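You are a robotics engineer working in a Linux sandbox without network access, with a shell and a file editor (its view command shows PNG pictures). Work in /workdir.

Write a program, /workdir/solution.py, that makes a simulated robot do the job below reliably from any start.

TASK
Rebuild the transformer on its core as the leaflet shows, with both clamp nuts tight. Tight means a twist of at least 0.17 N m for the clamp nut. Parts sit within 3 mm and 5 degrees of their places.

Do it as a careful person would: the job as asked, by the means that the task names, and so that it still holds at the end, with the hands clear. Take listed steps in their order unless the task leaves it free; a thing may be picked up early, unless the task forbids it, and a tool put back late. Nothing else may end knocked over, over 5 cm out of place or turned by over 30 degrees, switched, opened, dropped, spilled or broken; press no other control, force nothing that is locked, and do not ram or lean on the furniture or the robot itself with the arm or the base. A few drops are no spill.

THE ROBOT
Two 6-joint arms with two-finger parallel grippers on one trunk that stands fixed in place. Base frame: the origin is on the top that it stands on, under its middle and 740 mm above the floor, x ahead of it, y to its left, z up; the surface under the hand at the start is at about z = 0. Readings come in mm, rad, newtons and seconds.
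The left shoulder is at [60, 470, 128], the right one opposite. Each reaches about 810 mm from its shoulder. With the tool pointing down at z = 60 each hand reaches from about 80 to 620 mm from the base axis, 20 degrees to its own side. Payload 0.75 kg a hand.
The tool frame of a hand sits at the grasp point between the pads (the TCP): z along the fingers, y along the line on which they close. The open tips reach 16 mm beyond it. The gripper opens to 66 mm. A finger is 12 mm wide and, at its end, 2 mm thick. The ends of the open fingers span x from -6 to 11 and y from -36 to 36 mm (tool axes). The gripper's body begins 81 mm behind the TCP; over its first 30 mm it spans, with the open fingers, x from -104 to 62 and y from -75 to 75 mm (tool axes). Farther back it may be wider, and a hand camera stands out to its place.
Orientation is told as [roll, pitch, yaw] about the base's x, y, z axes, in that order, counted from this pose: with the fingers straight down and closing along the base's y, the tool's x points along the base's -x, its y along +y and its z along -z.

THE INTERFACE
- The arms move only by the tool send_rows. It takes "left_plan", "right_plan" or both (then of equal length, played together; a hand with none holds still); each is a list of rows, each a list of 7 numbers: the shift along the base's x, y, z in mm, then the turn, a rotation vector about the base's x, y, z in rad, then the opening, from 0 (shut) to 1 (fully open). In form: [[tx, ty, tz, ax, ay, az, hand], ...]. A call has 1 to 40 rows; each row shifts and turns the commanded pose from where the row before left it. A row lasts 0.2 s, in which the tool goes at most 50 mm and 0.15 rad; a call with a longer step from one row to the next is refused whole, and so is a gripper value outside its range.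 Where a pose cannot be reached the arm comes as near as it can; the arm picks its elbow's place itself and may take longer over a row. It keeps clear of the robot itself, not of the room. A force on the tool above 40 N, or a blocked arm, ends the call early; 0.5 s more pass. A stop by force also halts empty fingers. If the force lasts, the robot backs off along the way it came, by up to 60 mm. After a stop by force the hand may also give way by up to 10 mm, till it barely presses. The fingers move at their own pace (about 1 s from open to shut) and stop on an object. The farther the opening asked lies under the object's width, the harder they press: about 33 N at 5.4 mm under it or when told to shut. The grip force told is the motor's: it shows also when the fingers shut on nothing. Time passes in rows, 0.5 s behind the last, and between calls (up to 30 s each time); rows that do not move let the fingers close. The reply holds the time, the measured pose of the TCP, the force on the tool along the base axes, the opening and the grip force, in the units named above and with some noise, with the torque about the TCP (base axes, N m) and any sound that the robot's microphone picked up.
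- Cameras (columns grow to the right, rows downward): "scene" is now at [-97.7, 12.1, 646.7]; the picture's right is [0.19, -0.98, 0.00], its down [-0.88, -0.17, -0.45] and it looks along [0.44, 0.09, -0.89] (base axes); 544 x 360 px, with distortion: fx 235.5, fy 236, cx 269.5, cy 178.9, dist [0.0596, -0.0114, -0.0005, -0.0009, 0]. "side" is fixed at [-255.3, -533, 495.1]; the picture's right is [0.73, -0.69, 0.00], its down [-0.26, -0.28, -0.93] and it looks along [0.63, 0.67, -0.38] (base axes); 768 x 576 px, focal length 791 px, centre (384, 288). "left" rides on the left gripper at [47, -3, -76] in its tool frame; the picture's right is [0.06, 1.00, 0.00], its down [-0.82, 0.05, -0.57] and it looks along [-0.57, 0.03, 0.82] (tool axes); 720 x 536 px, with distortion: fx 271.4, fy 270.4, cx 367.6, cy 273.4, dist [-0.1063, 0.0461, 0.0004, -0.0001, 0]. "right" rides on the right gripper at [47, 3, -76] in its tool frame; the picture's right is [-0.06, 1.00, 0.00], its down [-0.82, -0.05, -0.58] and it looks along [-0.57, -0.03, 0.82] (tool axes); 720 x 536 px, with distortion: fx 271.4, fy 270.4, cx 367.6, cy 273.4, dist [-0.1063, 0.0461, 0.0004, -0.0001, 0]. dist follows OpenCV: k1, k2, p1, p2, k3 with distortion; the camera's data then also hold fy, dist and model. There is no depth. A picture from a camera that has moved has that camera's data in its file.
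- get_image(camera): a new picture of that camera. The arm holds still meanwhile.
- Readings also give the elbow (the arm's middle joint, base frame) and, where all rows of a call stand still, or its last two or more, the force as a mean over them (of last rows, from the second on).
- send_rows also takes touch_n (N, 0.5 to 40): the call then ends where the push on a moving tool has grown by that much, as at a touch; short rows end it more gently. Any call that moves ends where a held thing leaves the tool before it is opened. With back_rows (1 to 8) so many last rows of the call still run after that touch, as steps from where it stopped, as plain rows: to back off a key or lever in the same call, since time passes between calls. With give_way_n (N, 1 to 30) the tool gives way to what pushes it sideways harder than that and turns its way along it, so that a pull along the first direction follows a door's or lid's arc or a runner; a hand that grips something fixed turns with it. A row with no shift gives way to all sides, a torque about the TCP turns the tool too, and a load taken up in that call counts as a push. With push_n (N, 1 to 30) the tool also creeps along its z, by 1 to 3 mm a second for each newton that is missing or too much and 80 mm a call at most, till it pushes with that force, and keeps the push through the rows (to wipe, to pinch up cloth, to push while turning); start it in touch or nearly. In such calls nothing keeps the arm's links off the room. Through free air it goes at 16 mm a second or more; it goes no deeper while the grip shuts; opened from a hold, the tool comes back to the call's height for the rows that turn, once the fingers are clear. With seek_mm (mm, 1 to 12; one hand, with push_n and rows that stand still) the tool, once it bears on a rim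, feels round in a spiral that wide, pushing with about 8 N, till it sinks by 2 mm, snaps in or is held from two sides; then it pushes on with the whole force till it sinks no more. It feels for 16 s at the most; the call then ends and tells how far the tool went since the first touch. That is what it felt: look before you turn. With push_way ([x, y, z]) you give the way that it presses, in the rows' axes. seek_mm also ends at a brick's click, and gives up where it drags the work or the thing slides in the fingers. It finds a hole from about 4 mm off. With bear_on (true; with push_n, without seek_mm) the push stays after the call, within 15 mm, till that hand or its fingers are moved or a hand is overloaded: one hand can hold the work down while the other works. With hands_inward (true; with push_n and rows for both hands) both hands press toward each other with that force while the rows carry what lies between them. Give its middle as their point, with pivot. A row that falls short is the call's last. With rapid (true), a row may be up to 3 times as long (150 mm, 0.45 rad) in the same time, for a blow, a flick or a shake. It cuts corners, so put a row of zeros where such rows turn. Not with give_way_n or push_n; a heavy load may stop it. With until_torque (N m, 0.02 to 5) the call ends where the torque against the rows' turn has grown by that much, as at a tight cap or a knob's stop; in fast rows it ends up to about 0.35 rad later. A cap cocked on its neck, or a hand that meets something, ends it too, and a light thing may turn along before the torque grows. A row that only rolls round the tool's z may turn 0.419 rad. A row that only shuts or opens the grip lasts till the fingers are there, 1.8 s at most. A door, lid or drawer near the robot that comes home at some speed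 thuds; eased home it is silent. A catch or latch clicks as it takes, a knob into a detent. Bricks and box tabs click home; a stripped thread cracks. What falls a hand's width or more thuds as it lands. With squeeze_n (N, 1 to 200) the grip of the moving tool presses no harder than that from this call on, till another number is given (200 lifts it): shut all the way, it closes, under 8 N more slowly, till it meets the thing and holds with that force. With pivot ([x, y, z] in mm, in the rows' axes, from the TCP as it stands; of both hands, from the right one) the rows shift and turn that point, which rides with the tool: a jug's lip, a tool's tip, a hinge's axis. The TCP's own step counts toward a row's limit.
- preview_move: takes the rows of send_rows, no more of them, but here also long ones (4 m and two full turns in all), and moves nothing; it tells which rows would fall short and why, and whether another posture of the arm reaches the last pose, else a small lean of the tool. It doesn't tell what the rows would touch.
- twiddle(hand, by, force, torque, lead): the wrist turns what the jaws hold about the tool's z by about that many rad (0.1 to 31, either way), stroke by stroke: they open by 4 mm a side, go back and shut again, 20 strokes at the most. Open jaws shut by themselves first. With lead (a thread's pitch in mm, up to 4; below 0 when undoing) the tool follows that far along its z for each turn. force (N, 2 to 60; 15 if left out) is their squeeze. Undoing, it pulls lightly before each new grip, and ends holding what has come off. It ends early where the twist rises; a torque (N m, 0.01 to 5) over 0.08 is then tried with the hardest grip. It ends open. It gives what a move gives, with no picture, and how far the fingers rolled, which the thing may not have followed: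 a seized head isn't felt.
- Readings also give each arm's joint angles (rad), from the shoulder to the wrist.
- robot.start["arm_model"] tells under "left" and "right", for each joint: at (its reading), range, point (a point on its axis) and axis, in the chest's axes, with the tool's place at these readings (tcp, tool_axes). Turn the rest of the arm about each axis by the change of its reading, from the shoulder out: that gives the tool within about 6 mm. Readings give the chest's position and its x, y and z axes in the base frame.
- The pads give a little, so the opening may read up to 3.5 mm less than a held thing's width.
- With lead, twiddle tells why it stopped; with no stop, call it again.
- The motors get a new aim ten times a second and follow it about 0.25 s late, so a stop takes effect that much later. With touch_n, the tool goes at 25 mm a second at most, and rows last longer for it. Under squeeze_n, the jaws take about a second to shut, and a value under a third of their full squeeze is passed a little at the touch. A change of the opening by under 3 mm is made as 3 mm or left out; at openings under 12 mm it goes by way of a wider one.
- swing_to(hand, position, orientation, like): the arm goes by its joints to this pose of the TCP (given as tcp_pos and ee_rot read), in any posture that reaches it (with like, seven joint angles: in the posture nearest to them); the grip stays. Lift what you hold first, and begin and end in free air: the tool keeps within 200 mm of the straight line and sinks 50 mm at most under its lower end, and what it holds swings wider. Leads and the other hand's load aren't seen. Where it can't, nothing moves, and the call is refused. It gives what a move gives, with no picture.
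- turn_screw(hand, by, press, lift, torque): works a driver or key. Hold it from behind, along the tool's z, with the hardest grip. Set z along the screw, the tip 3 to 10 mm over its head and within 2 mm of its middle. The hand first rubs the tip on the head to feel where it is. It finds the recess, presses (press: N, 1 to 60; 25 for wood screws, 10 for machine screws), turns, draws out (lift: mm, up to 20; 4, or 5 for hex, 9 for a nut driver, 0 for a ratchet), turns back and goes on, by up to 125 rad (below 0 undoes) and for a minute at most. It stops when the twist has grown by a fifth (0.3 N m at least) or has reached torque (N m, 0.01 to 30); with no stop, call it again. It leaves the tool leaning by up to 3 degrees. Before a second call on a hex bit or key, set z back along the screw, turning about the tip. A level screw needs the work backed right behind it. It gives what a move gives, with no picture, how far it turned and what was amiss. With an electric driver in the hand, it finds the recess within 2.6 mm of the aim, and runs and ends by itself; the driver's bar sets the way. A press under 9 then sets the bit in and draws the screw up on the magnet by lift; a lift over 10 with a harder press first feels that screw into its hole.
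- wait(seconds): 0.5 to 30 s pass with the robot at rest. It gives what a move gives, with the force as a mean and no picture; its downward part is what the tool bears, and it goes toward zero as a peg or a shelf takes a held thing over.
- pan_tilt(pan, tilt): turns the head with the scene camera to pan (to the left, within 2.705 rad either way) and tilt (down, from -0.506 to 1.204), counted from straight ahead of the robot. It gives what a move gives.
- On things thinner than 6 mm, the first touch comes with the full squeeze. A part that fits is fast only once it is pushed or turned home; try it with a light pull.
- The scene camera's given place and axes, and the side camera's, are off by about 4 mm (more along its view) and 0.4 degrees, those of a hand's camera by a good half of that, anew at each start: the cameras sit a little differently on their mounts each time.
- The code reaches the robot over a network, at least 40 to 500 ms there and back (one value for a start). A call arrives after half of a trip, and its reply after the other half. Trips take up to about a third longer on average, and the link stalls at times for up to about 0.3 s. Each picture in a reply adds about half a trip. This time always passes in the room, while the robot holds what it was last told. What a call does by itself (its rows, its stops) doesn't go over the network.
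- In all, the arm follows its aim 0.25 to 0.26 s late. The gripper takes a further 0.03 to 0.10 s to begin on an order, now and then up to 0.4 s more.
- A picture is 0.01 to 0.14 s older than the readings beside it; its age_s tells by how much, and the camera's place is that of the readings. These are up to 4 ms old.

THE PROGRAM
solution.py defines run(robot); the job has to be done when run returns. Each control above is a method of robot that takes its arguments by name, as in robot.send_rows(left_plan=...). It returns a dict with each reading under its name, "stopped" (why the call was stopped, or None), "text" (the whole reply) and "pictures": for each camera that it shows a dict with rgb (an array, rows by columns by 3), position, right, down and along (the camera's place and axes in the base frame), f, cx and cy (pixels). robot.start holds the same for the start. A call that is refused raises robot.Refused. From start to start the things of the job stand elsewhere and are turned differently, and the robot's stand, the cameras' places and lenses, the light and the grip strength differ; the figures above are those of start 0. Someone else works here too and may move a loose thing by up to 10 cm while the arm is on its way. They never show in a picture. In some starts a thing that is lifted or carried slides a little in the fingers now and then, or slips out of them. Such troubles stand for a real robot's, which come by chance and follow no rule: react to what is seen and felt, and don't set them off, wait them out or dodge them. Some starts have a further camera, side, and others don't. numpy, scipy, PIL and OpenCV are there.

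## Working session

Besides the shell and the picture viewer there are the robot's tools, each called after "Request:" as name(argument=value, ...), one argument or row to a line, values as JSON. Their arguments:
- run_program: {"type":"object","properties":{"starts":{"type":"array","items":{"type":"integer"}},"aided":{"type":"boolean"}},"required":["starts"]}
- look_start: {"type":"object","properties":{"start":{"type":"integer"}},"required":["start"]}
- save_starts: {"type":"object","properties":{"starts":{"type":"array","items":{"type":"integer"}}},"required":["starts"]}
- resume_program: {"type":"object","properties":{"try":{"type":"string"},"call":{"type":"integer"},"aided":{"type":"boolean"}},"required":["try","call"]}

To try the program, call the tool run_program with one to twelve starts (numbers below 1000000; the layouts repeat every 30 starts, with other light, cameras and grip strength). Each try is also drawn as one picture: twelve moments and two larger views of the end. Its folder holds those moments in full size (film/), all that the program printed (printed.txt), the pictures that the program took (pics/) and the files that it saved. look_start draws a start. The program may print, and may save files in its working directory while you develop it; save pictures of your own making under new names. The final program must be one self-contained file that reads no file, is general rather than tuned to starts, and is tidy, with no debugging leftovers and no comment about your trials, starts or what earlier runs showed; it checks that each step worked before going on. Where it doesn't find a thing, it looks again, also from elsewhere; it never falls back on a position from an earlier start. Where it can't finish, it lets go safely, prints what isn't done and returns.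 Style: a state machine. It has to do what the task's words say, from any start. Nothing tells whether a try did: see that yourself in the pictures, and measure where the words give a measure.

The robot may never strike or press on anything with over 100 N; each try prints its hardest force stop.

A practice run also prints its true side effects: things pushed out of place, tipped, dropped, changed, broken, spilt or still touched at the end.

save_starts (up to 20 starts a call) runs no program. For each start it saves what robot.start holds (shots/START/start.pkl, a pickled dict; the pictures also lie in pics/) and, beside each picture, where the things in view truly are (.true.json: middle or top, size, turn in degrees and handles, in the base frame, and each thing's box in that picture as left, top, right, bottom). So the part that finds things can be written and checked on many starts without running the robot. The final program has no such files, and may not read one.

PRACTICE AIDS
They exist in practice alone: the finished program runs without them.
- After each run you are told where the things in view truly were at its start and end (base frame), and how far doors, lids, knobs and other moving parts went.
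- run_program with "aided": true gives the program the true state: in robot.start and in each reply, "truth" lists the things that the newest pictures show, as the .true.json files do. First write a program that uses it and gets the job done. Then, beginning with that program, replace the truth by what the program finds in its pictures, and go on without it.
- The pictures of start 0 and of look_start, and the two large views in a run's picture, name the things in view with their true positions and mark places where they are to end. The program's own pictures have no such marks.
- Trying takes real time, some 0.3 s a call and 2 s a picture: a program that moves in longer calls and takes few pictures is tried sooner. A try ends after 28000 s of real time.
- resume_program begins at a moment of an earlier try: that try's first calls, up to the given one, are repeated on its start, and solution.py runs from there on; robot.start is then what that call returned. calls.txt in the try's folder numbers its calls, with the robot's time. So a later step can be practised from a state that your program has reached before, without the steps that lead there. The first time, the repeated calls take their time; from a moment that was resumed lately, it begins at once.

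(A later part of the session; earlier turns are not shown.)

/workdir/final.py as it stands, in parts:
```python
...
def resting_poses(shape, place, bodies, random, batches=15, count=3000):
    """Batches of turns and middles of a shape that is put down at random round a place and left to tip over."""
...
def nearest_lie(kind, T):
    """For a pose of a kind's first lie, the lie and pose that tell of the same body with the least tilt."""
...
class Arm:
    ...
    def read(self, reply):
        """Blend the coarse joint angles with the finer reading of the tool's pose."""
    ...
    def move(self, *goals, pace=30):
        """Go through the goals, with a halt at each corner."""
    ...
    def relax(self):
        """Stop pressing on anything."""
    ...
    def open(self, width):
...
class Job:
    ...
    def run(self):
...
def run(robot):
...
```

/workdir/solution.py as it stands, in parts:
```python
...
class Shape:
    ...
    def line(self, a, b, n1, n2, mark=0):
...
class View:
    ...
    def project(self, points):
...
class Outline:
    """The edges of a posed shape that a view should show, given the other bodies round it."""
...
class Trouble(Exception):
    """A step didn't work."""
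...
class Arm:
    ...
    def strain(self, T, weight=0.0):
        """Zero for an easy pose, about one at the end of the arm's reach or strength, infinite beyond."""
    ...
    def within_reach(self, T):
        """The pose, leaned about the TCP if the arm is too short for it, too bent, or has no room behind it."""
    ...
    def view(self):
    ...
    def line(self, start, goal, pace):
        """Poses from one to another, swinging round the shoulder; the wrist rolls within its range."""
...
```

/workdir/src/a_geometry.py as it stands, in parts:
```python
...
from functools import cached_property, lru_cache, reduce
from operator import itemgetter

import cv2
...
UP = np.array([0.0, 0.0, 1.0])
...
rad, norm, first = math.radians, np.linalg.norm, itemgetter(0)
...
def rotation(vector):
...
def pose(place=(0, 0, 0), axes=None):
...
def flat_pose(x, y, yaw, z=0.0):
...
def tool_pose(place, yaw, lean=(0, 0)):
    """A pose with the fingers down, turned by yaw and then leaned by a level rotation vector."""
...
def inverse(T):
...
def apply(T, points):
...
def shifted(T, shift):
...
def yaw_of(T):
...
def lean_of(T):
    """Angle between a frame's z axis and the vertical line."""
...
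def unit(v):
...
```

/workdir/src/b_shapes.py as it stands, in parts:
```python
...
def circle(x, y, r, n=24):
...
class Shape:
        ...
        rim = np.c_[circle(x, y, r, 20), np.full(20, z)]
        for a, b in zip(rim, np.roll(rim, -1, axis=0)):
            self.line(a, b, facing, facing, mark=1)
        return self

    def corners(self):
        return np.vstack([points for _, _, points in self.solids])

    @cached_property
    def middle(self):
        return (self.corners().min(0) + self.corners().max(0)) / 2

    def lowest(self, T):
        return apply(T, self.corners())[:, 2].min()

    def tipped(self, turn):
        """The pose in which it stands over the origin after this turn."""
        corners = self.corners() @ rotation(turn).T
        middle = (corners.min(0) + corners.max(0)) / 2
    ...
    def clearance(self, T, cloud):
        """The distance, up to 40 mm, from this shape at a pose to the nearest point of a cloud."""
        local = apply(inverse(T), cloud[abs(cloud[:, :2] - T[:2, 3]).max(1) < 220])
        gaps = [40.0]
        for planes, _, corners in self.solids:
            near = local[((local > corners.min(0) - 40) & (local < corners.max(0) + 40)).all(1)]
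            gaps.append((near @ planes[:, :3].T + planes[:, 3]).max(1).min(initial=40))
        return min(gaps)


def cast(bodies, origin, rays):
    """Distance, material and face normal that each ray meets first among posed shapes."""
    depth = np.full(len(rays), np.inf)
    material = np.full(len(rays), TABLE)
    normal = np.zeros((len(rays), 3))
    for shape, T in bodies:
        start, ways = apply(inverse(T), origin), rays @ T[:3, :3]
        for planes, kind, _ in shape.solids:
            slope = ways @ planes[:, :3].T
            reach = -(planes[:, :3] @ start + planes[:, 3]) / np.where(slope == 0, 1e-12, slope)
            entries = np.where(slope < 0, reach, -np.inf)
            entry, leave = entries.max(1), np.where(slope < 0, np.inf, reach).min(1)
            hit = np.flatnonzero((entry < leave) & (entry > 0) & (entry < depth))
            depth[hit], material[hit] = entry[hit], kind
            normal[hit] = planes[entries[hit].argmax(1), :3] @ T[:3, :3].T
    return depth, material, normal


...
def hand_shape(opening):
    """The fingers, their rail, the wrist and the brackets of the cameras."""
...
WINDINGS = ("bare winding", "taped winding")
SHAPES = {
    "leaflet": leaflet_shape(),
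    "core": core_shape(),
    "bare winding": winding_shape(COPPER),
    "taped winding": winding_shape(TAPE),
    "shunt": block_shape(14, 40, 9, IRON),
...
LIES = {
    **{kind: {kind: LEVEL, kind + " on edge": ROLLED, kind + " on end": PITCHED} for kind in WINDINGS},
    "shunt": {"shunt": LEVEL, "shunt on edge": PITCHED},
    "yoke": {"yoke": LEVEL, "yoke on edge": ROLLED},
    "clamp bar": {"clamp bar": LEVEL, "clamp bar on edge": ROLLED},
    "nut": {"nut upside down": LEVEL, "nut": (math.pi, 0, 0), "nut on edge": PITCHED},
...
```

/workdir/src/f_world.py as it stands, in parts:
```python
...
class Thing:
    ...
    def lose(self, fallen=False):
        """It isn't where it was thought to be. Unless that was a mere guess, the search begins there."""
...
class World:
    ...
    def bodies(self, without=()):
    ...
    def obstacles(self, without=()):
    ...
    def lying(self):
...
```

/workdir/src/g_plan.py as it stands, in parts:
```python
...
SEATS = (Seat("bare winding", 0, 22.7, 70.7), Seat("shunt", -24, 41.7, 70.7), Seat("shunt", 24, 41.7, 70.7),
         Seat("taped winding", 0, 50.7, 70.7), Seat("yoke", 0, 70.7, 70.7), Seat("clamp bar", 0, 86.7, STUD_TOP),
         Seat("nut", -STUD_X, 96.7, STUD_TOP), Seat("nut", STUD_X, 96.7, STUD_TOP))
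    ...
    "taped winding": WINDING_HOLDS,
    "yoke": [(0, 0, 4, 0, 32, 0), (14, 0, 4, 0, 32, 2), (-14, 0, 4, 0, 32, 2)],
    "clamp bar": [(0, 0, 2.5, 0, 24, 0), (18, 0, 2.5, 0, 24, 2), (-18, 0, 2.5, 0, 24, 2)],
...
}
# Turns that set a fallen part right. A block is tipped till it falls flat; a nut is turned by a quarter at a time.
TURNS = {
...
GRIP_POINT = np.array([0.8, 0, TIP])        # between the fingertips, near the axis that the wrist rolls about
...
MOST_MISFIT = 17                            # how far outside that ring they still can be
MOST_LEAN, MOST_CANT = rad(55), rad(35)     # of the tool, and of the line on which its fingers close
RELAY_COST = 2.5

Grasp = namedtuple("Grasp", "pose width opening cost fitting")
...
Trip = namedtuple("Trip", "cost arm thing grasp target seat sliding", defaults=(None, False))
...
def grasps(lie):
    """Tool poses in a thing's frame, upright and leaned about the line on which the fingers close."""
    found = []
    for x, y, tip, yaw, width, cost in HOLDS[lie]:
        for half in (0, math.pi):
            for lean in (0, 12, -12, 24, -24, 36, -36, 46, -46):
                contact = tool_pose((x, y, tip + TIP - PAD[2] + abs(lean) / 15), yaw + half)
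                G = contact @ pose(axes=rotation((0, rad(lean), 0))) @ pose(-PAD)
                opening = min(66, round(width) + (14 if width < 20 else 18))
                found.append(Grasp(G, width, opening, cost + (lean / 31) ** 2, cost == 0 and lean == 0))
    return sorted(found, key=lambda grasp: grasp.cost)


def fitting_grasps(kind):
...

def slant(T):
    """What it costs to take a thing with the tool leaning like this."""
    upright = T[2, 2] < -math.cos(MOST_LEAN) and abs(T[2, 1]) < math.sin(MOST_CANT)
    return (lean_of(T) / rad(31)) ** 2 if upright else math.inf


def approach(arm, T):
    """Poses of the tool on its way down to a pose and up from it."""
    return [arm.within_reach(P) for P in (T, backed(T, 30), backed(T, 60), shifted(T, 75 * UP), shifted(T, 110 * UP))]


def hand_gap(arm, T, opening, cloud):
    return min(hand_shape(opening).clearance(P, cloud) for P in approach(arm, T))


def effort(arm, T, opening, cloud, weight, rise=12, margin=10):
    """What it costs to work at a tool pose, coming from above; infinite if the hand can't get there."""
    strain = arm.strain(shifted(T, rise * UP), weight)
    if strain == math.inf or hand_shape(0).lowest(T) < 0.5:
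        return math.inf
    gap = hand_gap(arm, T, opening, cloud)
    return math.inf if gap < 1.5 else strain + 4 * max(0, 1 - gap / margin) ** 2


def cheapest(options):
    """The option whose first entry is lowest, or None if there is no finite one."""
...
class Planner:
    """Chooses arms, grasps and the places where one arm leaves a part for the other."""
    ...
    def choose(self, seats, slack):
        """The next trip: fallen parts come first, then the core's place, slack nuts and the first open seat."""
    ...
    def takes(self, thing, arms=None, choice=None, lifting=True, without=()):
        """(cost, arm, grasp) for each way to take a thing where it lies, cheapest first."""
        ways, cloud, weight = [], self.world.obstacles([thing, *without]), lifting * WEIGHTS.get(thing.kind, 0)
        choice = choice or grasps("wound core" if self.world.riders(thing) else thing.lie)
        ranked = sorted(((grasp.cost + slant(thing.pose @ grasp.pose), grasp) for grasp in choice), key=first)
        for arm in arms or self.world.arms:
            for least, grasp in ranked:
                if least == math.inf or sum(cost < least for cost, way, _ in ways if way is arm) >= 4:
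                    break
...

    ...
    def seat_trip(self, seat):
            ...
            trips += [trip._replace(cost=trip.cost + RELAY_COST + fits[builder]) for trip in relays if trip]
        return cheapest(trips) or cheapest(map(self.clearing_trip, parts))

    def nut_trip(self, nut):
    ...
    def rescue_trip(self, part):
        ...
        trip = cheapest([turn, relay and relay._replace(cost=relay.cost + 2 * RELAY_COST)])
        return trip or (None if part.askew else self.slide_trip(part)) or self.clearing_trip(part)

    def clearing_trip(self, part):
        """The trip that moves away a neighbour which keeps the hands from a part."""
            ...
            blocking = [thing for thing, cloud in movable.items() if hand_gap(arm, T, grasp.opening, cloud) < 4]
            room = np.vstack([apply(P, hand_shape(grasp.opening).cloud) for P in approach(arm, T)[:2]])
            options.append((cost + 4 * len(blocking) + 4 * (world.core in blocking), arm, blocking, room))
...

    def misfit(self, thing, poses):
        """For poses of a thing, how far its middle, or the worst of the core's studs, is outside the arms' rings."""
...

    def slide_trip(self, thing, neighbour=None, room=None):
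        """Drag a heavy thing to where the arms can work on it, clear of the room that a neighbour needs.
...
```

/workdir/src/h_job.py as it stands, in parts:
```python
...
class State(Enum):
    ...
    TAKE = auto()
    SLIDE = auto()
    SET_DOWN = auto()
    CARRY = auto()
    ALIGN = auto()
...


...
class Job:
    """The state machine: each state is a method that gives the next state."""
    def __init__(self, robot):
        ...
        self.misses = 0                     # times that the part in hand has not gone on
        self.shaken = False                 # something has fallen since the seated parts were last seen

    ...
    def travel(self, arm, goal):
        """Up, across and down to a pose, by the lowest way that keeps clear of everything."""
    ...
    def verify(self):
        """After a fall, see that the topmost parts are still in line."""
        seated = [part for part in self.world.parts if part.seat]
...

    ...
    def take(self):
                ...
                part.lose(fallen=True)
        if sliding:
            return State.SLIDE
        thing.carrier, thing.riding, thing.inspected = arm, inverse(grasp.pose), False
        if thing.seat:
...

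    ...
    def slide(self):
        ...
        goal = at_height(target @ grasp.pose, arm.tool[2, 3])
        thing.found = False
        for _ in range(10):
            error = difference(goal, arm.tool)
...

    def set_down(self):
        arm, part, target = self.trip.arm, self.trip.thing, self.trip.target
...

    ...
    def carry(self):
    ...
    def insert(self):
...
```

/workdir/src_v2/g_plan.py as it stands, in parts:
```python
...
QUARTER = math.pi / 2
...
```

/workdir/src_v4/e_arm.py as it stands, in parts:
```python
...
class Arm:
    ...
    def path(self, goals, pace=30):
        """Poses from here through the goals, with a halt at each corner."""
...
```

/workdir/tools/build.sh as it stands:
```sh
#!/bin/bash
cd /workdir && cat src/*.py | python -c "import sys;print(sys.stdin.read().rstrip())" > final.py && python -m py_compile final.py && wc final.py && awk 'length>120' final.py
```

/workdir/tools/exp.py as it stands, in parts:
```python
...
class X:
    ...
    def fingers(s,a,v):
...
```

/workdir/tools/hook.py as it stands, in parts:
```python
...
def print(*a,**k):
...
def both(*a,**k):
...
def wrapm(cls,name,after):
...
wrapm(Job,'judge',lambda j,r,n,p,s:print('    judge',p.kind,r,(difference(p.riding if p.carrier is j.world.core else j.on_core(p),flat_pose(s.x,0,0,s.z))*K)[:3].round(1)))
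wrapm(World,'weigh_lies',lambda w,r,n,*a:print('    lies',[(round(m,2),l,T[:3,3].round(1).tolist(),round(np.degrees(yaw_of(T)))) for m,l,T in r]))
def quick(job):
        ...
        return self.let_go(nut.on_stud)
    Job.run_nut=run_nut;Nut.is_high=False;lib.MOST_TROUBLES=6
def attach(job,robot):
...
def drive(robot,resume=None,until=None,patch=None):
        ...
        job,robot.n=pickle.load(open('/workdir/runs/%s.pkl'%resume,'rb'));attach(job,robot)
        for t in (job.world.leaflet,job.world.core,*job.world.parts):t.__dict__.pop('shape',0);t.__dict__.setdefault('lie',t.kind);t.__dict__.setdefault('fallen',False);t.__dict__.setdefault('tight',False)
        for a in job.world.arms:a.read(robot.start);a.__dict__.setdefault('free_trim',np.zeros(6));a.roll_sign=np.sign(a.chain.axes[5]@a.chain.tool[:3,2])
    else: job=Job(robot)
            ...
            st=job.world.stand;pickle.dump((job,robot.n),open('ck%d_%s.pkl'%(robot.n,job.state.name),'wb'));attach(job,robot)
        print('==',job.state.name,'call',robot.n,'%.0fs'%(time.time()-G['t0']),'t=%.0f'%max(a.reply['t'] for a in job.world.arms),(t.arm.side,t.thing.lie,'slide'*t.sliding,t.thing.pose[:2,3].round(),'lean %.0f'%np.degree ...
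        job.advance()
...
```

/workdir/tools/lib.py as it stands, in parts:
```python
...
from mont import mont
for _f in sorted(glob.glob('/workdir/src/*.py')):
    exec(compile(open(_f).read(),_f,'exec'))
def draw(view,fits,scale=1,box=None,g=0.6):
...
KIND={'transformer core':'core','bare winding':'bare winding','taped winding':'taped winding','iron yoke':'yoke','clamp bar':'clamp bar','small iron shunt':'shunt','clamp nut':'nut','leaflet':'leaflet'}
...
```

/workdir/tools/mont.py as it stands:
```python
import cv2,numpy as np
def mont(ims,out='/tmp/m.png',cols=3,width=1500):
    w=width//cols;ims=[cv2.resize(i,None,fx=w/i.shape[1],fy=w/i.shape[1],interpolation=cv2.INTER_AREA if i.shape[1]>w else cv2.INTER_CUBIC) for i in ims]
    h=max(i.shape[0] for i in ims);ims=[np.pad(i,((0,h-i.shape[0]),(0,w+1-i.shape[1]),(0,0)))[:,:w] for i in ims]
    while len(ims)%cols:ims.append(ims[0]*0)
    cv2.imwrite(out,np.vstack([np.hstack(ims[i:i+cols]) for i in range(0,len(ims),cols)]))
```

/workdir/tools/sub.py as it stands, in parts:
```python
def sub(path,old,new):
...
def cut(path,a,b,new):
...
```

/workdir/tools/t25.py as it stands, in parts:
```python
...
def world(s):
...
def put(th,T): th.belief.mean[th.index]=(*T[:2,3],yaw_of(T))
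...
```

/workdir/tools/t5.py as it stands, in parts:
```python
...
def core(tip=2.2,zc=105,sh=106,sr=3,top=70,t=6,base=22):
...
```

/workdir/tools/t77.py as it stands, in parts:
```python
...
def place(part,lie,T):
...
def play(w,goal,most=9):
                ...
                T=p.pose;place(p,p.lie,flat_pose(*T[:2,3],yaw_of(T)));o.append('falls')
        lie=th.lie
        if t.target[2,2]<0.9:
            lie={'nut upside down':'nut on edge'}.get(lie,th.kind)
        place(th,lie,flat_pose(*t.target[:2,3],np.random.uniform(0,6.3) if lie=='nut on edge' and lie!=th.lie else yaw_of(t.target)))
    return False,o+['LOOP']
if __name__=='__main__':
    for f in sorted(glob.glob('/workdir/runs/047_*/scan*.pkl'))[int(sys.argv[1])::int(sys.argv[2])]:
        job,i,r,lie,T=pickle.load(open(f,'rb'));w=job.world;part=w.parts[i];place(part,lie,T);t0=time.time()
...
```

```bash
cd /workdir/tools && cat > t78.py <<'EOF'
"""Monte Carlo of displaced and fallen parts, on paper."""
from t77 import *
import lib,collections
mode,seed,N=sys.argv[1],int(sys.argv[2]),int(sys.argv[3])
def make(seed):
    rng=np.random.default_rng(seed);s=int(rng.integers(30));w=world(s);P=Planner(w);n=int(rng.integers(8))
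    for k in range(30):
        seats=[x for x in SEATS if all(p.seat!=x for p in w.parts)]
        if len(seats)==8-n and (n or rng.random()<.5 or P.misfit(w.core,[w.core.pose])[0]<=MOST_MISFIT):break
        t=P.choose(seats,[])
        if t.seat:t.thing.carrier=w.core;t.thing.seat=t.seat;t.thing.riding=flat_pose(t.seat.x,0,0,t.seat.z)
        else:put(t.thing,t.target)
    part=[p for p in w.lying() if p.kind==seats[0].kind][0]
    if mode=='move':
        if rng.random()<.5:
            t=P.choose(seats,[])
            if t.thing is part and not t.seat:put(part,t.target)
        cloud=w.obstacles([part])
        for k in range(3000):
            a=rng.uniform(0,6.3);T=flat_pose(*(part.pose[:2,3]+rng.uniform(30,100)*np.array([math.cos(a),math.sin(a)])),yaw_of(part.pose)+rng.normal()*.4)
            if 3<part.shape.clearance(T,cloud)<(25 if k<2000 else 50):break
        place(part,part.kind,T)
    else:
        part.found=False;hosts=[w.core]*6+w.lying();h=hosts[rng.integers(len(hosts))]
        shape=SHAPES[next(iter(LIES[part.kind]))];B=w.bodies([w.leaflet])
        turns,places=next(resting_poses(shape,h.pose[:2,3],B,rng,1,600));cloud=w.obstacles()
        for R,p in zip(turns,places):
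            lie,T=nearest_lie(part.kind,pose(p,R)@pose(-shape.middle))
            C=SHAPES[lie].corners()
            if -1<SHAPES[lie].clearance(T,cloud)<(2 if rng.random()<.9 else 20) and SHAPES[lie].lowest(T)>-.5 and stable(SHAPES[lie],T,cloud):break
        place(part,lie,T)
    return s,n,w,part
def stable(shape,T,cloud):
    c=apply(T,shape.corners());m=apply(T,shape.middle);L=apply(inverse(T),cloud[norm(cloud-m,axis=1)<100])
    d=np.min([(L@p[:,:3].T+p[:,3]).max(1) for p,_,_ in shape.solids],0)
    pts=np.vstack([c[c[:,2]<1.5],apply(T,L[d<2.5])])[:,:2]
    if len(pts)<3:return False
    H=ConvexHull(pts+np.random.normal(size=pts.shape)*.01).equations
    return (H[:,:2]@m[:2]+H[:,2]).max()<.5
if __name__=='__main__':
    bad=0
    for sd in range(seed,seed+N):
        s,n,w,part=make(sd);T=part.pose;lie=part.lie;rel=inverse(w.core.pose)@T;t0=time.time()
        near=min((th for th in (w.leaflet,w.core,*w.lying()) if th is not part),key=lambda th:part.shape.clearance(T,th.cloud))
        ok,o=play(w,part,10);bad+=not ok
        if not ok or time.time()-t0>15 or 'SLIDE core' in ' '.join(o) or len(sys.argv)>4:print(sd,'s%d n%d'%(s,n),lie,T[:3,3].round(),'tilt %.0f'%np.degrees(lean_of(T)),'near',near.kind,'rel',rel[:2,3].round(),round(np.degrees(yaw_of(rel))),ok,' '.join(o[:6]),'%.0fs'%(time.time()-t0),flush=True)
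    print('bad',bad,'of',N)
EOF
export OMP_NUM_THREADS=1 OPENBLAS_NUM_THREADS=1; (timeout 570 python t78.py move 0 100 > /tmp/s0.txt 2>&1 &) ; timeout 570 python t78.py fall 0 80 > /tmp/s1.txt 2>&1; sleep 2; cat /tmp/s0.txt /tmp/s1.txt
```

```text
46 s15 n7 nut [ 59. -50.   0.] tilt 0 near core rel [-73.  81.] 44 False (SLIDE core R/0 1.8 by 11) (SLIDE core R/0 1.8 by 11) (SLIDE core R/0 1.8 by 11) (SLIDE core R/0 1.8 by 11) (SLIDE core R/0 1.8 by 11) (SLIDE core R/0 1.8 by 11) 186s
0 s25 n5 clamp bar on edge [363.  76.   7.] tilt 38 near core rel [-86.  86.] -42 False NONE 0s
23 s1 n5 clamp bar on edge [254.  86.   9.] tilt 39 near core rel [60. 35.] -41 False NONE 0s
46 s15 n7 nut on edge [ 130. -149.    7.] tilt 28 near core rel [-42. -37.] 41 False NONE 1s
49 s1 n2 shunt on edge [ 209. -154.   22.] tilt 44 near taped winding rel [303.  33.] -45 False NONE 0s
54 s9 n1 shunt on edge [361.  85.   7.] tilt 13 near core rel [ 45. -36.] -90 False NONE 1s
72 s28 n6 nut on edge [366. 162.   6.] tilt 2 near core rel [-58.  24.] 73 False NONE 1s
bad 6 of 80
```

```bash
cd /workdir/tools && python - <<'EOF'
from sub import *
P='src/g_plan.py'
cut(P,'''    "yoke": [(0, 0, 4, 0, 32, 0)''','# Turns that set','''    "yoke": [(0, 0, 4, 0, 32, 0), (14, 0, 4, 0, 32, 2), (-14, 0, 4, 0, 32, 2), (0, 0, 9, 0, 32, 2)],
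    "clamp bar": [(x, 0, 2.5, 0, 24, abs(x) / 9) for x in (0, 18, -18, 36, -36)],
    "shunt": [(0, 0, 2.5, 0, 40, 0), *((0, y, 2.5, QUARTER, 14, 0.1 + abs(y) / 6) for y in (0, 13, -13))],
    "nut": [(0, 0, tip, yaw, 23.6, cost) for yaw in np.arange(6) * math.pi / 6 for tip, cost in ((3, 0), (8, 2))],
    "yoke on edge": [(x, 0, 19, 0, 16, abs(x) / 7) for x in (0, 14, -14)],
    "clamp bar on edge": [(x, 0, 13, 0, 10, abs(x) / 9) for x in (0, 18, -18, 36, -36)],
    "shunt on edge": [(0, 0, 4, 0, 40, 1), *((0, y, 7, QUARTER, 9, abs(y) / 6) for y in (0, 13, -13))],
    "nut upside down": [(0, 0, tip, yaw, 23.6, cost) for yaw in np.arange(6) * math.pi / 6
                        for tip, cost in ((2.5, 0), (5, 2))],
    "nut on edge": [(-3.5, 0, 4, 0, 23.6, 0), (-3.5, 0, 8, 0, 23.6, 1), (0, 0, 11, QUARTER, 14, 2)],
    **{kind + " on edge": [(0, 0, 44, 0, 19, 0)] for kind in WINDINGS},
    **{kind + " on end": [(0, 0, 48, QUARTER, 19, 0)] for kind in WINDINGS},
}
''')
sub(P,'''                found.append(Grasp(G, width, opening, cost + (lean / 31) ** 2, cost == 0 and lean == 0))
''','''                found.append(Grasp(G, width, opening, cost + (lean / 31) ** 2, cost == 0 and lean == 0))
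    found += [grasp._replace(opening=round(grasp.width) + 8, cost=grasp.cost + 3, fitting=False)
              for grasp in found if grasp.width < 50]
''')
sub(P,'rad(55), rad(35) ','rad(55), rad(46) ')
cut(P,'def slant(T):','def approach','''def grasp_cost(grasp, T):
    """What a grasp costs on a thing at this pose, leaving the neighbours aside."""
    G = T @ grasp.pose
    upright = G[2, 2] < -math.cos(MOST_LEAN) and abs(G[2, 1]) < math.sin(MOST_CANT)
    clear = upright and hand_shape(grasp.opening).lowest(G) > 0.5
    return grasp.cost + (lean_of(G) / rad(31)) ** 2 if clear else math.inf


''')
sub(P,'''((grasp.cost + slant(thing.pose @ grasp.pose), grasp) for grasp in choice)''','''((grasp_cost(grasp, thing.pose), grasp) for grasp in choice)''')
sub(P,'''for P in approach(arm, T)[:2]])''','''for P in approach(arm, T)])''')
sub('src/b_shapes.py','''    def corners(self):
''','''    @cached_property
    def corners(self):
''')
import re,glob
for f in glob.glob('/workdir/src/*.py')+['/workdir/tools/t%d.py'%k for k in (73,75,77,78)]:
    s=open(f).read();open(f,'w').write(s.replace('.corners()','.corners'))
EOF
grep -n "corners" ../src/b_shapes.py | head -30
cat > t79.py <<'EOF'
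from t78 import *
import cProfile,pstats
for sd in map(int,sys.argv[4].split(',')):
    s,n,w,part=make(sd);t0=time.time()
    if len(sys.argv)>5:
        cProfile.run('Planner(w).choose([x for x in SEATS if all(p.seat!=x for p in w.parts)],[])','/tmp/prof');pstats.Stats('/tmp/prof').sort_stats('cumtime').print_stats(14)
    print(sd,part.lie,*play(w,part,5),'%.0fs'%(time.time()-t0),flush=True)
EOF
export OMP_NUM_THREADS=1 OPENBLAS_NUM_THREADS=1; (timeout 300 python t79.py move 0 0 46 p > /tmp/s0.txt 2>&1 &) ; timeout 570 python t79.py fall 0 0 0,23,46,49,54,72 > /tmp/s1.txt 2>&1; sleep 60; cat /tmp/s0.txt /tmp/s1.txt
```

```text
38:        corners = np.c_[outline, np.zeros(len(outline))]
39:        self.hull(np.vstack([corners + z0 * UP, corners + z1 * UP]), material)
40:        following = np.roll(corners, -1, axis=0)
41:        sides = unit(np.cross(following - corners, UP))
42:        for i in range(len(corners) if edges else 0):
43:            self.line(corners[i] + z1 * UP, following[i] + z1 * UP, sides[i], UP)
44:            self.line(corners[i] + z0 * UP, following[i] + z0 * UP, sides[i], -UP)
45:            self.line(corners[i] + z0 * UP, corners[i] + z1 * UP, sides[i], sides[i - 1])
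56:    def corners(self):
61:        return (self.corners.min(0) + self.corners.max(0)) / 2
64:        return apply(T, self.corners)[:, 2].min()
68:        corners = self.corners @ rotation(turn).T
69:        middle = (corners.min(0) + corners.max(0)) / 2
70:        return pose((-middle[0], -middle[1], -corners[:, 2].min()), rotation(turn))
84:        clouds = [self.corners, self.edges[::2, :3]]
85:        for planes, _, corners in self.solids:
86:            low, high = corners.min(0), corners.max(0)
109:        for planes, _, corners in self.solids:
110:            near = local[((local > corners.min(0) - 40) & (local < corners.max(0) + 40)).all(1)]
160:        corners = np.array([(6.15, 33.38, 17.73), (-2.23, 33.38, 17.73), (6.15, 41.21, 17.73),
162:        near, far, outer, far_root, outer_root, _ = corners
163:        shape.hull(corners, BLACK)
Fri Jan  1 17:58:19 2027    /tmp/prof

         9916170 function calls (9882189 primitive calls) in 62.379 seconds

   Ordered by: cumulative time
   List reduced from 180 to 14 due to restriction <14>

   ncalls  tottime  percall  cumtime  percall filename:lineno(function)
        1    0.000    0.000   62.379   62.379 {built-in method builtins.exec}
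        1    0.000    0.000   62.379   62.379 <string>:1(<module>)
        1    0.000    0.000   62.379   62.379 /workdir/src/g_plan.py:112(choose)
        1    0.000    0.000   62.378   62.378 /workdir/src/g_plan.py:139(seat_trip)
39227/11648    0.052    0.000   55.521    0.005 {built-in method builtins.min}
     3388    0.053    0.000   52.007    0.015 /workdir/src/g_plan.py:92(effort)
    13980   19.059    0.001   50.269    0.004 /workdir/src/b_shapes.py:105(clearance)
     2676    0.022    0.000   49.318    0.018 /workdir/src/g_plan.py:88(hand_gap)
        5    0.035    0.007   43.342    8.668 /workdir/src/g_plan.py:120(takes)
    16056    0.054    0.000   43.248    0.003 /workdir/src/g_plan.py:89(<genexpr>)
        2    0.000    0.000   42.089   21.044 /workdir/src/g_plan.py:154(<genexpr>)
        2    0.064    0.032   40.500   20.250 /workdir/src/g_plan.py:241(slide_trip)
   605281   28.878    0.000   28.878    0.000 {method 'reduce' of 'numpy.ufunc' objects}
        1    0.000    0.000   20.074   20.074 /workdir/src/g_plan.py:174(relay)


46 nut True ['(SLIDE core R/0 1.8 by 11)', '(nut L/46 12.1)', 'seat nu R/0 0.0'] 120s
0 clamp bar on edge True ['(clamp bar on edge L/40 1.9)', 'seat cl L/0 0.0'] 1s
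23 clamp bar on edge False ['NONE'] 10s
46 nut on edge False ['NONE'] 16s
49 shunt on edge True ['(shunt on edge R/44 3.7)', '(shunt R/0 2.6)', 'seat sh L/0 0.0'] 1s
54 shunt on edge False ['NONE'] 14s
72 nut on edge False ['NONE'] 11s
```

```bash
cd /workdir/tools && python - <<'EOF'
from sub import *
cut('src/b_shapes.py','''        local = apply(inverse(T), cloud[abs(''','def cast(','''        local = T[:3, :3].T @ (cloud - T[:3, 3]).T
        around = lambda points, corners: points[:, ((points > corners.min(0)[:, None] - 40)
                                                    & (points < corners.max(0)[:, None] + 40)).all(0)]
        local = around(local, self.corners)
        return min((planes[:, :3] @ around(local, corners) + planes[:, 3:]).max(0).min(initial=40)
                   for planes, _, corners in self.solids)


''')
cut('src/g_plan.py','def hand_gap(','def effort','''def hand_gap(arm, T, opening, cloud):
    gap = hand_shape(opening).clearance(T, cloud)
    return gap if gap < 0 else min(hand_shape(opening).clearance(P, cloud) for P in approach(arm, T))


''')
EOF
cat > t80.py <<'EOF'
"""Draws a Monte Carlo case from above and from the side."""
from t78 import *
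ims=[]
for sd in map(int,sys.argv[4].split(',')):
    s,n,w,part=make(sd);m=apply(part.pose,part.shape.middle);B=w.bodies([w.leaflet])
    away=unit((m-w.core.pose[:3,3])*(1,1,0))
    for eye in (m+(0,1,300),m+220*away+(0,0,110)+90*np.cross(away,UP)):
        z=unit(m-eye);x=unit(np.cross(z,UP));y=np.cross(z,x);g=np.stack(np.meshgrid(*[np.linspace(-.33,.33,260)]*2),-1).reshape(-1,2)
        d,mat,nrm=cast(B,eye,unit(z+g[:,:1]*x+g[:,1:]*y));d2=cast([(part.shape,part.pose)],eye,unit(z+g[:,:1]*x+g[:,1:]*y))[0]
        c=np.where(np.isfinite(d),120+90*(nrm@unit(np.array([.3,.5,.8]))),240)[:,None]*np.where(((d2<=d+1e-6)&np.isfinite(d))[:,None],(0.3,0.3,1.2),1)
        im=np.uint8(np.clip(c,0,255)).reshape(260,260,3).copy();cv2.putText(im,'%d %s'%(sd,part.lie),(3,14),0,.45,(0,120,0),1);ims.append(im)
mont(ims,cols=4,width=1040)
EOF
export OMP_NUM_THREADS=1 OPENBLAS_NUM_THREADS=1; (timeout 300 python t79.py move 0 0 46 > /tmp/s0.txt 2>&1 &) ; timeout 570 python t80.py fall 0 0 23,46,54,72; sleep 25; cat /tmp/s0.txt; cat mont.py
```

```text
46 nut True ['(SLIDE core R/0 1.8 by 11)', '(nut L/46 12.1)', 'seat nu R/0 0.0'] 8s
import cv2,numpy as np
def mont(ims,out='/tmp/m.png',cols=3,width=1500):
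    w=width//cols;ims=[cv2.resize(i,None,fx=w/i.shape[1],fy=w/i.shape[1],interpolation=cv2.INTER_AREA if i.shape[1]>w else cv2.INTER_CUBIC) for i in ims]
    h=max(i.shape[0] for i in ims);ims=[np.pad(i,((0,h-i.shape[0]),(0,w+1-i.shape[1]),(0,0)))[:,:w] for i in ims]
    while len(ims)%cols:ims.append(ims[0]*0)
    cv2.imwrite(out,np.vstack([np.hstack(ims[i:i+cols]) for i in range(0,len(ims),cols)]))
```

View /tmp/m.png

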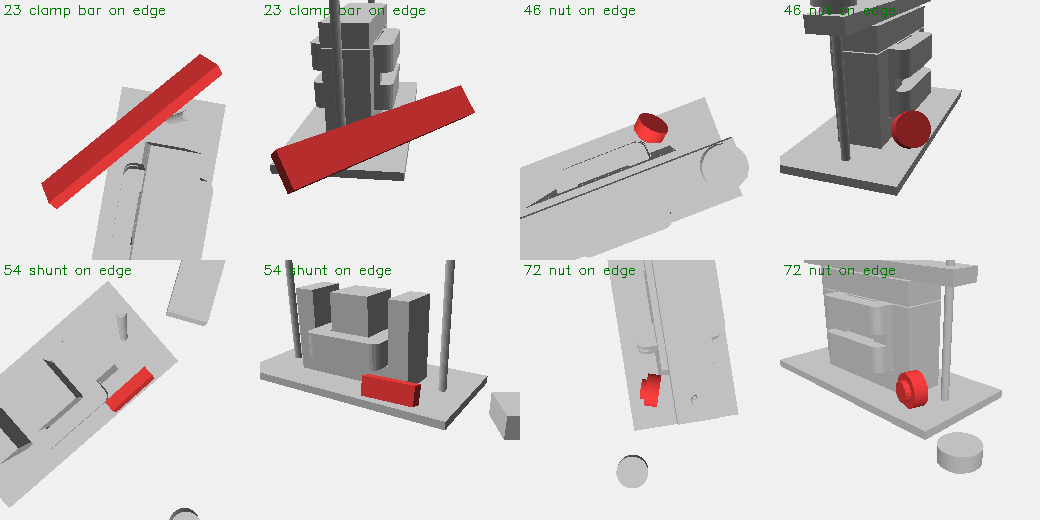

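```bash
cd /workdir/tools && python - <<'EOF'
from sub import *
P='src/g_plan.py'
sub(P,'''        return cheapest(trips) or cheapest(map(self.clearing_trip, parts))
''','''        return cheapest(trips) or cheapest(self.clearing_trip(part) or self.push_trip(part) for part in parts)
''')
sub(P,'''        return trip or (None if part.askew else self.slide_trip(part)) or self.clearing_trip(part)
''','''        trip = trip or (None if part.askew else self.slide_trip(part))
        return trip or self.clearing_trip(part) or self.push_trip(part)
''')
sub(P,'''    def misfit(self, thing, poses):''','''    def push_trip(self, part):
        """The trip that pushes a part out of a corner with the tips of the shut fingers."""
        T, cloud, strokes, best = part.pose, self.world.obstacles([part]), [], None
        for way in np.c_[circle(0, 0, 1, 16), np.zeros(16)] @ rotation(yaw_of(self.world.core.pose) * UP).T:
            gaps = [part.shape.clearance(shifted(T, share * PUSH * way + 3 * UP), cloud) for share in (0, 0.3, 0.6, 1)]
            for offset in (0, 6, -6, 14, -14, 50, -50) if min(gaps) > min(gaps[0], 2) - 1 else ():
                behind = apply(T, part.shape.middle) + offset * np.cross(UP, way) - 200 * way
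                distance = cast([(part.shape, T)], behind, way[None])[0][0]
                if distance < math.inf:
                    strokes.append((5 + abs(offset) / 20 - gaps[-1] / 10, behind + (distance - RUN_UP) * way, way))
        leans = [(0, 0), *circle(0, 0, 0.4, 8), *circle(0, 0, 0.8, 8)]
        options = [(cost + (norm(lean) / rad(31)) ** 2, start, way, lean) for cost, start, way in strokes
                   for lean in leans]
        crowded = np.vstack([cloud, part.cloud])
        for (cost, start, way, lean), arm, yaw in product(sorted(options, key=first), self.world.arms, range(4)):
            if best and best.cost < cost + 2:
                break
            G = tool_pose(start, math.atan2(way[1], way[0]) + yaw * QUARTER, lean) @ pose(-GRIP_POINT)
            shift = (RUN_UP + PUSH) * way
            total = cost + effort(arm, G, 0, crowded, 0)
            if total < math.inf:
                total += max(effort(arm, shifted(G, share * shift), 0, cloud, 0) for share in (0.33, 0.67, 1))
                touch = Grasp(inverse(T) @ G, 0, 0, 0, False)
                best = cheapest([Trip(total, arm, part, touch, shifted(T, shift), sliding=True), best])
        return best

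    def misfit(self, thing, poses):''')
sub(P,'''RELAY_COST = 2.5
''','''RUN_UP, PUSH = 12, 32                       # how far the fingertips go before they touch a part, and with it
RELAY_COST = 2.5
''')
sub('src/a_geometry.py','''from operator import itemgetter
''','''from itertools import product
from operator import itemgetter
''')
J='src/h_job.py'
sub(J,'''        if sliding:
            return State.SLIDE
''','''        if sliding:
            return State.SLIDE if grasp.width else State.PUSH
''')
sub(J,'''    SLIDE = auto()
''','''    SLIDE = auto()
    PUSH = auto()
''')
sub(J,'''    def set_down(self):''','''    def push(self):
        """Push a part to where the fingers can get round it."""
        arm, part, _, target = self.trip[1:5]
        goal = shifted(arm.tool, (target - part.pose)[:3, 3] * (1, 1, 0))
        part.lose(fallen=True)
        arm.move(goal, pace=5)
        arm.relax()
        arm.move(shifted(arm.tool, 60 * UP))
        return State.SURVEY

    def set_down(self):''')
sub('tools/t77.py','''        lie=th.lie
''','''        lie=th.lie
        if not t.grasp.width:
            o[-1]='PUSH'+o[-1];T=t.target;m=apply(T,th.shape.middle);rel=apply(inverse(w.core.pose),m)
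            F=flat_pose(*m[:2],yaw_of(T),6*bool(abs(rel[0])<88 and abs(rel[1])<42))
            while F[2,3]==0 and th.shape.clearance(F,w.obstacles([th]))<1:F=shifted(F,2*unit((T-th.pose)[:3,3]))
            place(th,lie,F);continue
''')
EOF
export OMP_NUM_THREADS=1 OPENBLAS_NUM_THREADS=1; timeout 300 python t79.py fall 0 0 23,46,54,72; (timeout 480 python t78.py move 47 150 > /tmp/s0.txt 2>&1 &) ; timeout 480 python t78.py fall 80 150 > /tmp/s1.txt 2>&1; sleep 2; cat /tmp/s0.txt /tmp/s1.txt
```

```text
23 clamp bar on edge True ['PUSH(SLIDE clamp bar on edge L/23w 7.0 by 43)', '(clamp bar on edge L/0 0.0)', 'seat cl L/0 0.0'] 3s
46 nut on edge True ['PUSH(SLIDE nut on edge R/23w 6.7 by 43)', '(nut on edge R/46 5.4)', 'seat nu R/0 0.0'] 5s
54 shunt on edge True ['PUSH(SLIDE shunt on edge L/23w 6.8 by 44)', '(shunt on edge L/0 1.1)', 'seat sh L/0 0.1'] 3s
72 nut on edge True ['PUSH(SLIDE nut on edge L/23w 8.4 by 44)', '(nut on edge L/12 7.6)', '(nut on edge L/46 4.5)', 'seat nu L/0 0.0'] 4s
142 s0 n0 bare winding [171. 326.   0.] tilt 0 near leaflet rel [-284. -254.] 87 True (SLIDE core R/12 0.9 by 33) (bare winding L/12 2.9) seat ba L/0 0.0 0s
149 s9 n0 bare winding [195. 108.   0.] tilt 0 near shunt rel [  64. -253.] 153 True (SLIDE core L/12 2.4 by 45) seat ba L/0 0.1 1s
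195 s7 n0 bare winding [343. 187.   0.] tilt 0 near core rel [137.  42.] 56 True (SLIDE core L/0 1.4 by 32) seat ba L/0 0.0 1s
bad 0 of 150
142 s0 n0 bare winding [414. -70.   5.] tilt 8 near core rel [69. 47.] -28 True (bare winding R/8w 6.7) (SLIDE core R/12 0.9 by 33) (bare winding R/0 3.2) seat ba L/0 0.0 1s
149 s9 n0 bare winding [ 206. -107.    7.] tilt 12 near clamp bar rel [ 253. -148.] -154 True (bare winding R/12 5.7) (SLIDE core L/12 2.4 by 45) (bare winding R/0 3.4) seat ba L/0 0.1 1s
154 s9 n4 yoke on edge [456.  43.   4.] tilt 4 near core rel [-0. 58.] -27 True (SLIDE core L/0 2.2 by 33) falls (yoke on edge L/24 4.7) seat yo L/0 0.1 3s
156 s29 n1 shunt [425.  57.   7.] tilt 16 near core rel [ 91. -11.] -139 True (SLIDE core L/0 2.1 by 32) falls seat sh L/0 0.4 (shunt L/12 3.0) seat sh L/0 0.1 5s
190 s9 n4 yoke [494.  73.  24.] tilt 30 near core rel [-49.  60.] 89 True (SLIDE core L/0 2.3 by 35) falls (yoke L/12 6.7) seat yo L/0 0.1 5s
195 s7 n0 bare winding on end [361. 129.   6.] tilt 6 near core rel [78. 26.] -114 True (bare winding on end L/16 5.7) (SLIDE core L/0 1.4 by 32) seat ba L/0 0.0 1s
198 s12 n6 nut [593. -89.   0.] tilt 0 near leaflet rel [116. 229.] 86 False (nut R/12 3.7) seat nu L/0 0.0 NONE 2s
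214 s0 n0 bare winding [487.  25.   8.] tilt 14 near clamp bar rel [-36. 105.] 74 True (bare winding L/22w 8.5) (SLIDE core R/12 0.9 by 33) seat ba L/0 0.0 1s
219 s4 n5 clamp bar [156.  91.   7.] tilt 5 near core rel [-60.  39.] -139 True (SLIDE core L/0 2.7 by 24) falls seat cl L/0 0.7 3s
228 s19 n5 clamp bar on edge [125. 120.   8.] tilt 28 near core rel [-77.  29.] -143 True (SLIDE core L/0 2.9 by 51) falls (clamp bar on edge L/12 0.4) seat cl L/0 0.0 4s
bad 1 of 150
```

```bash
cd /workdir/tools && python - <<'EOF'
from sub import *
P='src/g_plan.py'
sub(P,'''cheapest(self.clearing_trip(part) or self.push_trip(part) for part in parts)''','''cheapest(map(self.freeing_trip, parts))''')
sub(P,'''        trip = trip or (None if part.askew else self.slide_trip(part))
        return trip or self.clearing_trip(part) or self.push_trip(part)
''','''        return trip or (None if part.askew else self.slide_trip(part)) or self.freeing_trip(part)

    def freeing_trip(self, part):
        """The trip that makes room round a part which no grasp reaches."""
        if part.askew:
            return self.push_trip(part) or self.clearing_trip(part)
        return self.clearing_trip(part) or self.push_trip(part)
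''')
J='src/h_job.py'
sub(J,'''        thing.found = False
        for _ in range(10):''','''        thing.found, self.shaken = False, True
        for _ in range(10):''')
sub(J,'''# something has fallen since the seated parts were last seen''','''# by a fall or a drag, since the seated parts were last seen''')
sub(J,'''"""After a fall, see that the topmost parts are still in line."""''','''"""See that the topmost parts are still in line."""''')
s=open('hook.py').read()
i=s.index("wrapm(World,'weigh_lies'");j=s.index('\n',i)
s=s[:i]+'''_scan=lib.scan
def scan(S,kind,place,B):
    t0=time.time();r=_scan(S,kind,place,B);G['n']+=1;m=apply(r[2],SHAPES[r[1]].middle);j=G['job']
    ims=[]
    for s in S[::2]:
        p=s.view.project(m).astype(int);lo=np.clip(p-110,0,s.view.size-220);ims.append(draw(s.view,[Outline(s.view,SHAPES[r[1]],r[2],s.bodies)],1.5,(*lo,220,220)))
    cv2.imwrite('v%03d_scan.jpg'%G['n'],np.hstack(ims))
    T=[t for a in j.world.arms for t in (a.reply.get('truth') or []) if KIND.get(t['name'])==kind]
    t=min(T,key=lambda t:norm(m-t['centre'])) if T else None
    both('scan v%03d'%G['n'],kind,np.round(place).astype(int),'->',r[1],'%.3f'%r[0],m.round().astype(int),'tilt %.0f'%np.degrees(lean_of(r[2])),'truth',t and (t['centre'],t['tilt']))
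    return r
lib.scan=scan'''+s[j:]
s=s.replace("t.__dict__.setdefault('tight',False)","t.__dict__.setdefault('tight',False);t.__dict__.setdefault('rest',np.eye(4));t.__dict__.setdefault('searched',[]);t.__dict__.setdefault('last_seen',np.zeros(2))")
s=s.replace("        for a in job.world.arms:a.read(robot.start)","        for k,v in dict(trips=0,reviews=0,shaken=False).items():job.__dict__.setdefault(k,v)\n        for a in job.world.arms:a.read(robot.start)")
s=s.replace("'lean %.0f'%np.degrees(lean_of(t.grasp.pose))","'lean %.0f'%np.degrees(lean_of(t.thing.pose@t.grasp.pose)),'askew'*bool(t.thing.askew),'w%d/%d'%(t.grasp.width,t.grasp.opening)")
s=s.replace(";lib.MOST_TROUBLES=6",";lib.MOST_TROUBLES=16")
open('hook.py','w').write(s)
EOF
cat > t81.py <<'EOF'
"""Recovery test: lets go of parts over the core or over loose parts, as a slip would."""
import sys; sys.path.insert(0,'/workdir/tools')
from hook import *
import hook,builtins
def run(robot):
    rng=np.random.default_rng(int(abs(robot.start['left_tcp_pos'][0]*1000+robot.start['right_tcp_pos'][1]*77))+1)
    todo={SEATS[k] for k in rng.choice(8,4,replace=False)};carry=Job.carry
    def c(job):
        arm,part,seat,w=job.trip.arm,job.trip.thing,job.trip.seat,job.world
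        if seat not in todo:return carry(job)
        todo.remove(seat);mode=rng.random()
        hosts=[h for h in w.lying() if h.kind!='nut' and arm.strain(tool_pose((*h.pose[:2,3],90),0))<2]
        if mode<.25:
            carry(job);what='seat'
        else:
            host=hosts[rng.integers(len(hosts))] if hosts and mode<.55 else w.core;what=host.kind
            size=abs(host.shape.corners[:,:2]).max(0)*(0.8 if host is w.core else 0.6)
            xy=apply(host.pose,(*(rng.uniform(-1,1,2)*size),0))
            z=(118 if part.kind!='nut' else 122) if host is w.core else rng.choice([35,60])
            job.travel(arm,arm.within_reach(flat_pose(*xy[:2],yaw_of(part.pose),z)@inverse(part.riding)))
        arm.open(66)
        raise Trouble('DROP %s over %s'%(part.kind,what))
    Job.carry=c
    drive(robot,patch=quick)
EOF
./build.sh; cp t81.py ../solution.py; grep -n "class Log" -A25 dev.py | head -50
```

```text
  2304  14180 115326 final.py
5:class Log:
6-    """Wraps the robot and records every call."""
7-    def __init__(s,robot,name='log.pkl'):
8-        s.r=robot;s.start=robot.start;s.Refused=robot.Refused;s.f=open(name,'wb');s.n=0
9-        pickle.dump(('start',{},robot.start),s.f)
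10-    def note(s,*a): pickle.dump(('note',a,{}),s.f);s.f.flush()
11-    def __getattr__(s,k):
12-        fn=getattr(s.r,k)
13-        def call(**kw):
14-            r=fn(**kw);s.n+=1
15-            pickle.dump((k,kw,r),s.f);s.f.flush();return r
16-        return call
17-def readlog(run):
18-    f=open(run if run.endswith('.pkl') else run+'/log.pkl','rb');o=[]
19-    while True:
20-        try:o.append(pickle.load(f))
21-        except EOFError:return o
22-def extra(r):
23-    return [l for l in r['text'].split('\n') if not l.startswith(('left_','right_','chest','head pan','t:')) and 'joints allow' not in l]
24-class Simple:
25-    def __init__(s,robot):
26-        s.r=robot;st=robot.start;s.last=st
27-        s.cmd={h:[np.array(st[h+'_tcp_pos']),rmat(st[h+'_ee_rot'])] for h in('left','right')}
28-    def go(s,h,p,R,op=1,step=35,rest=1,**kw):
29-        p=np.array(p,float)
30-        if np.ndim(R)==1:R=rmat(R)
```

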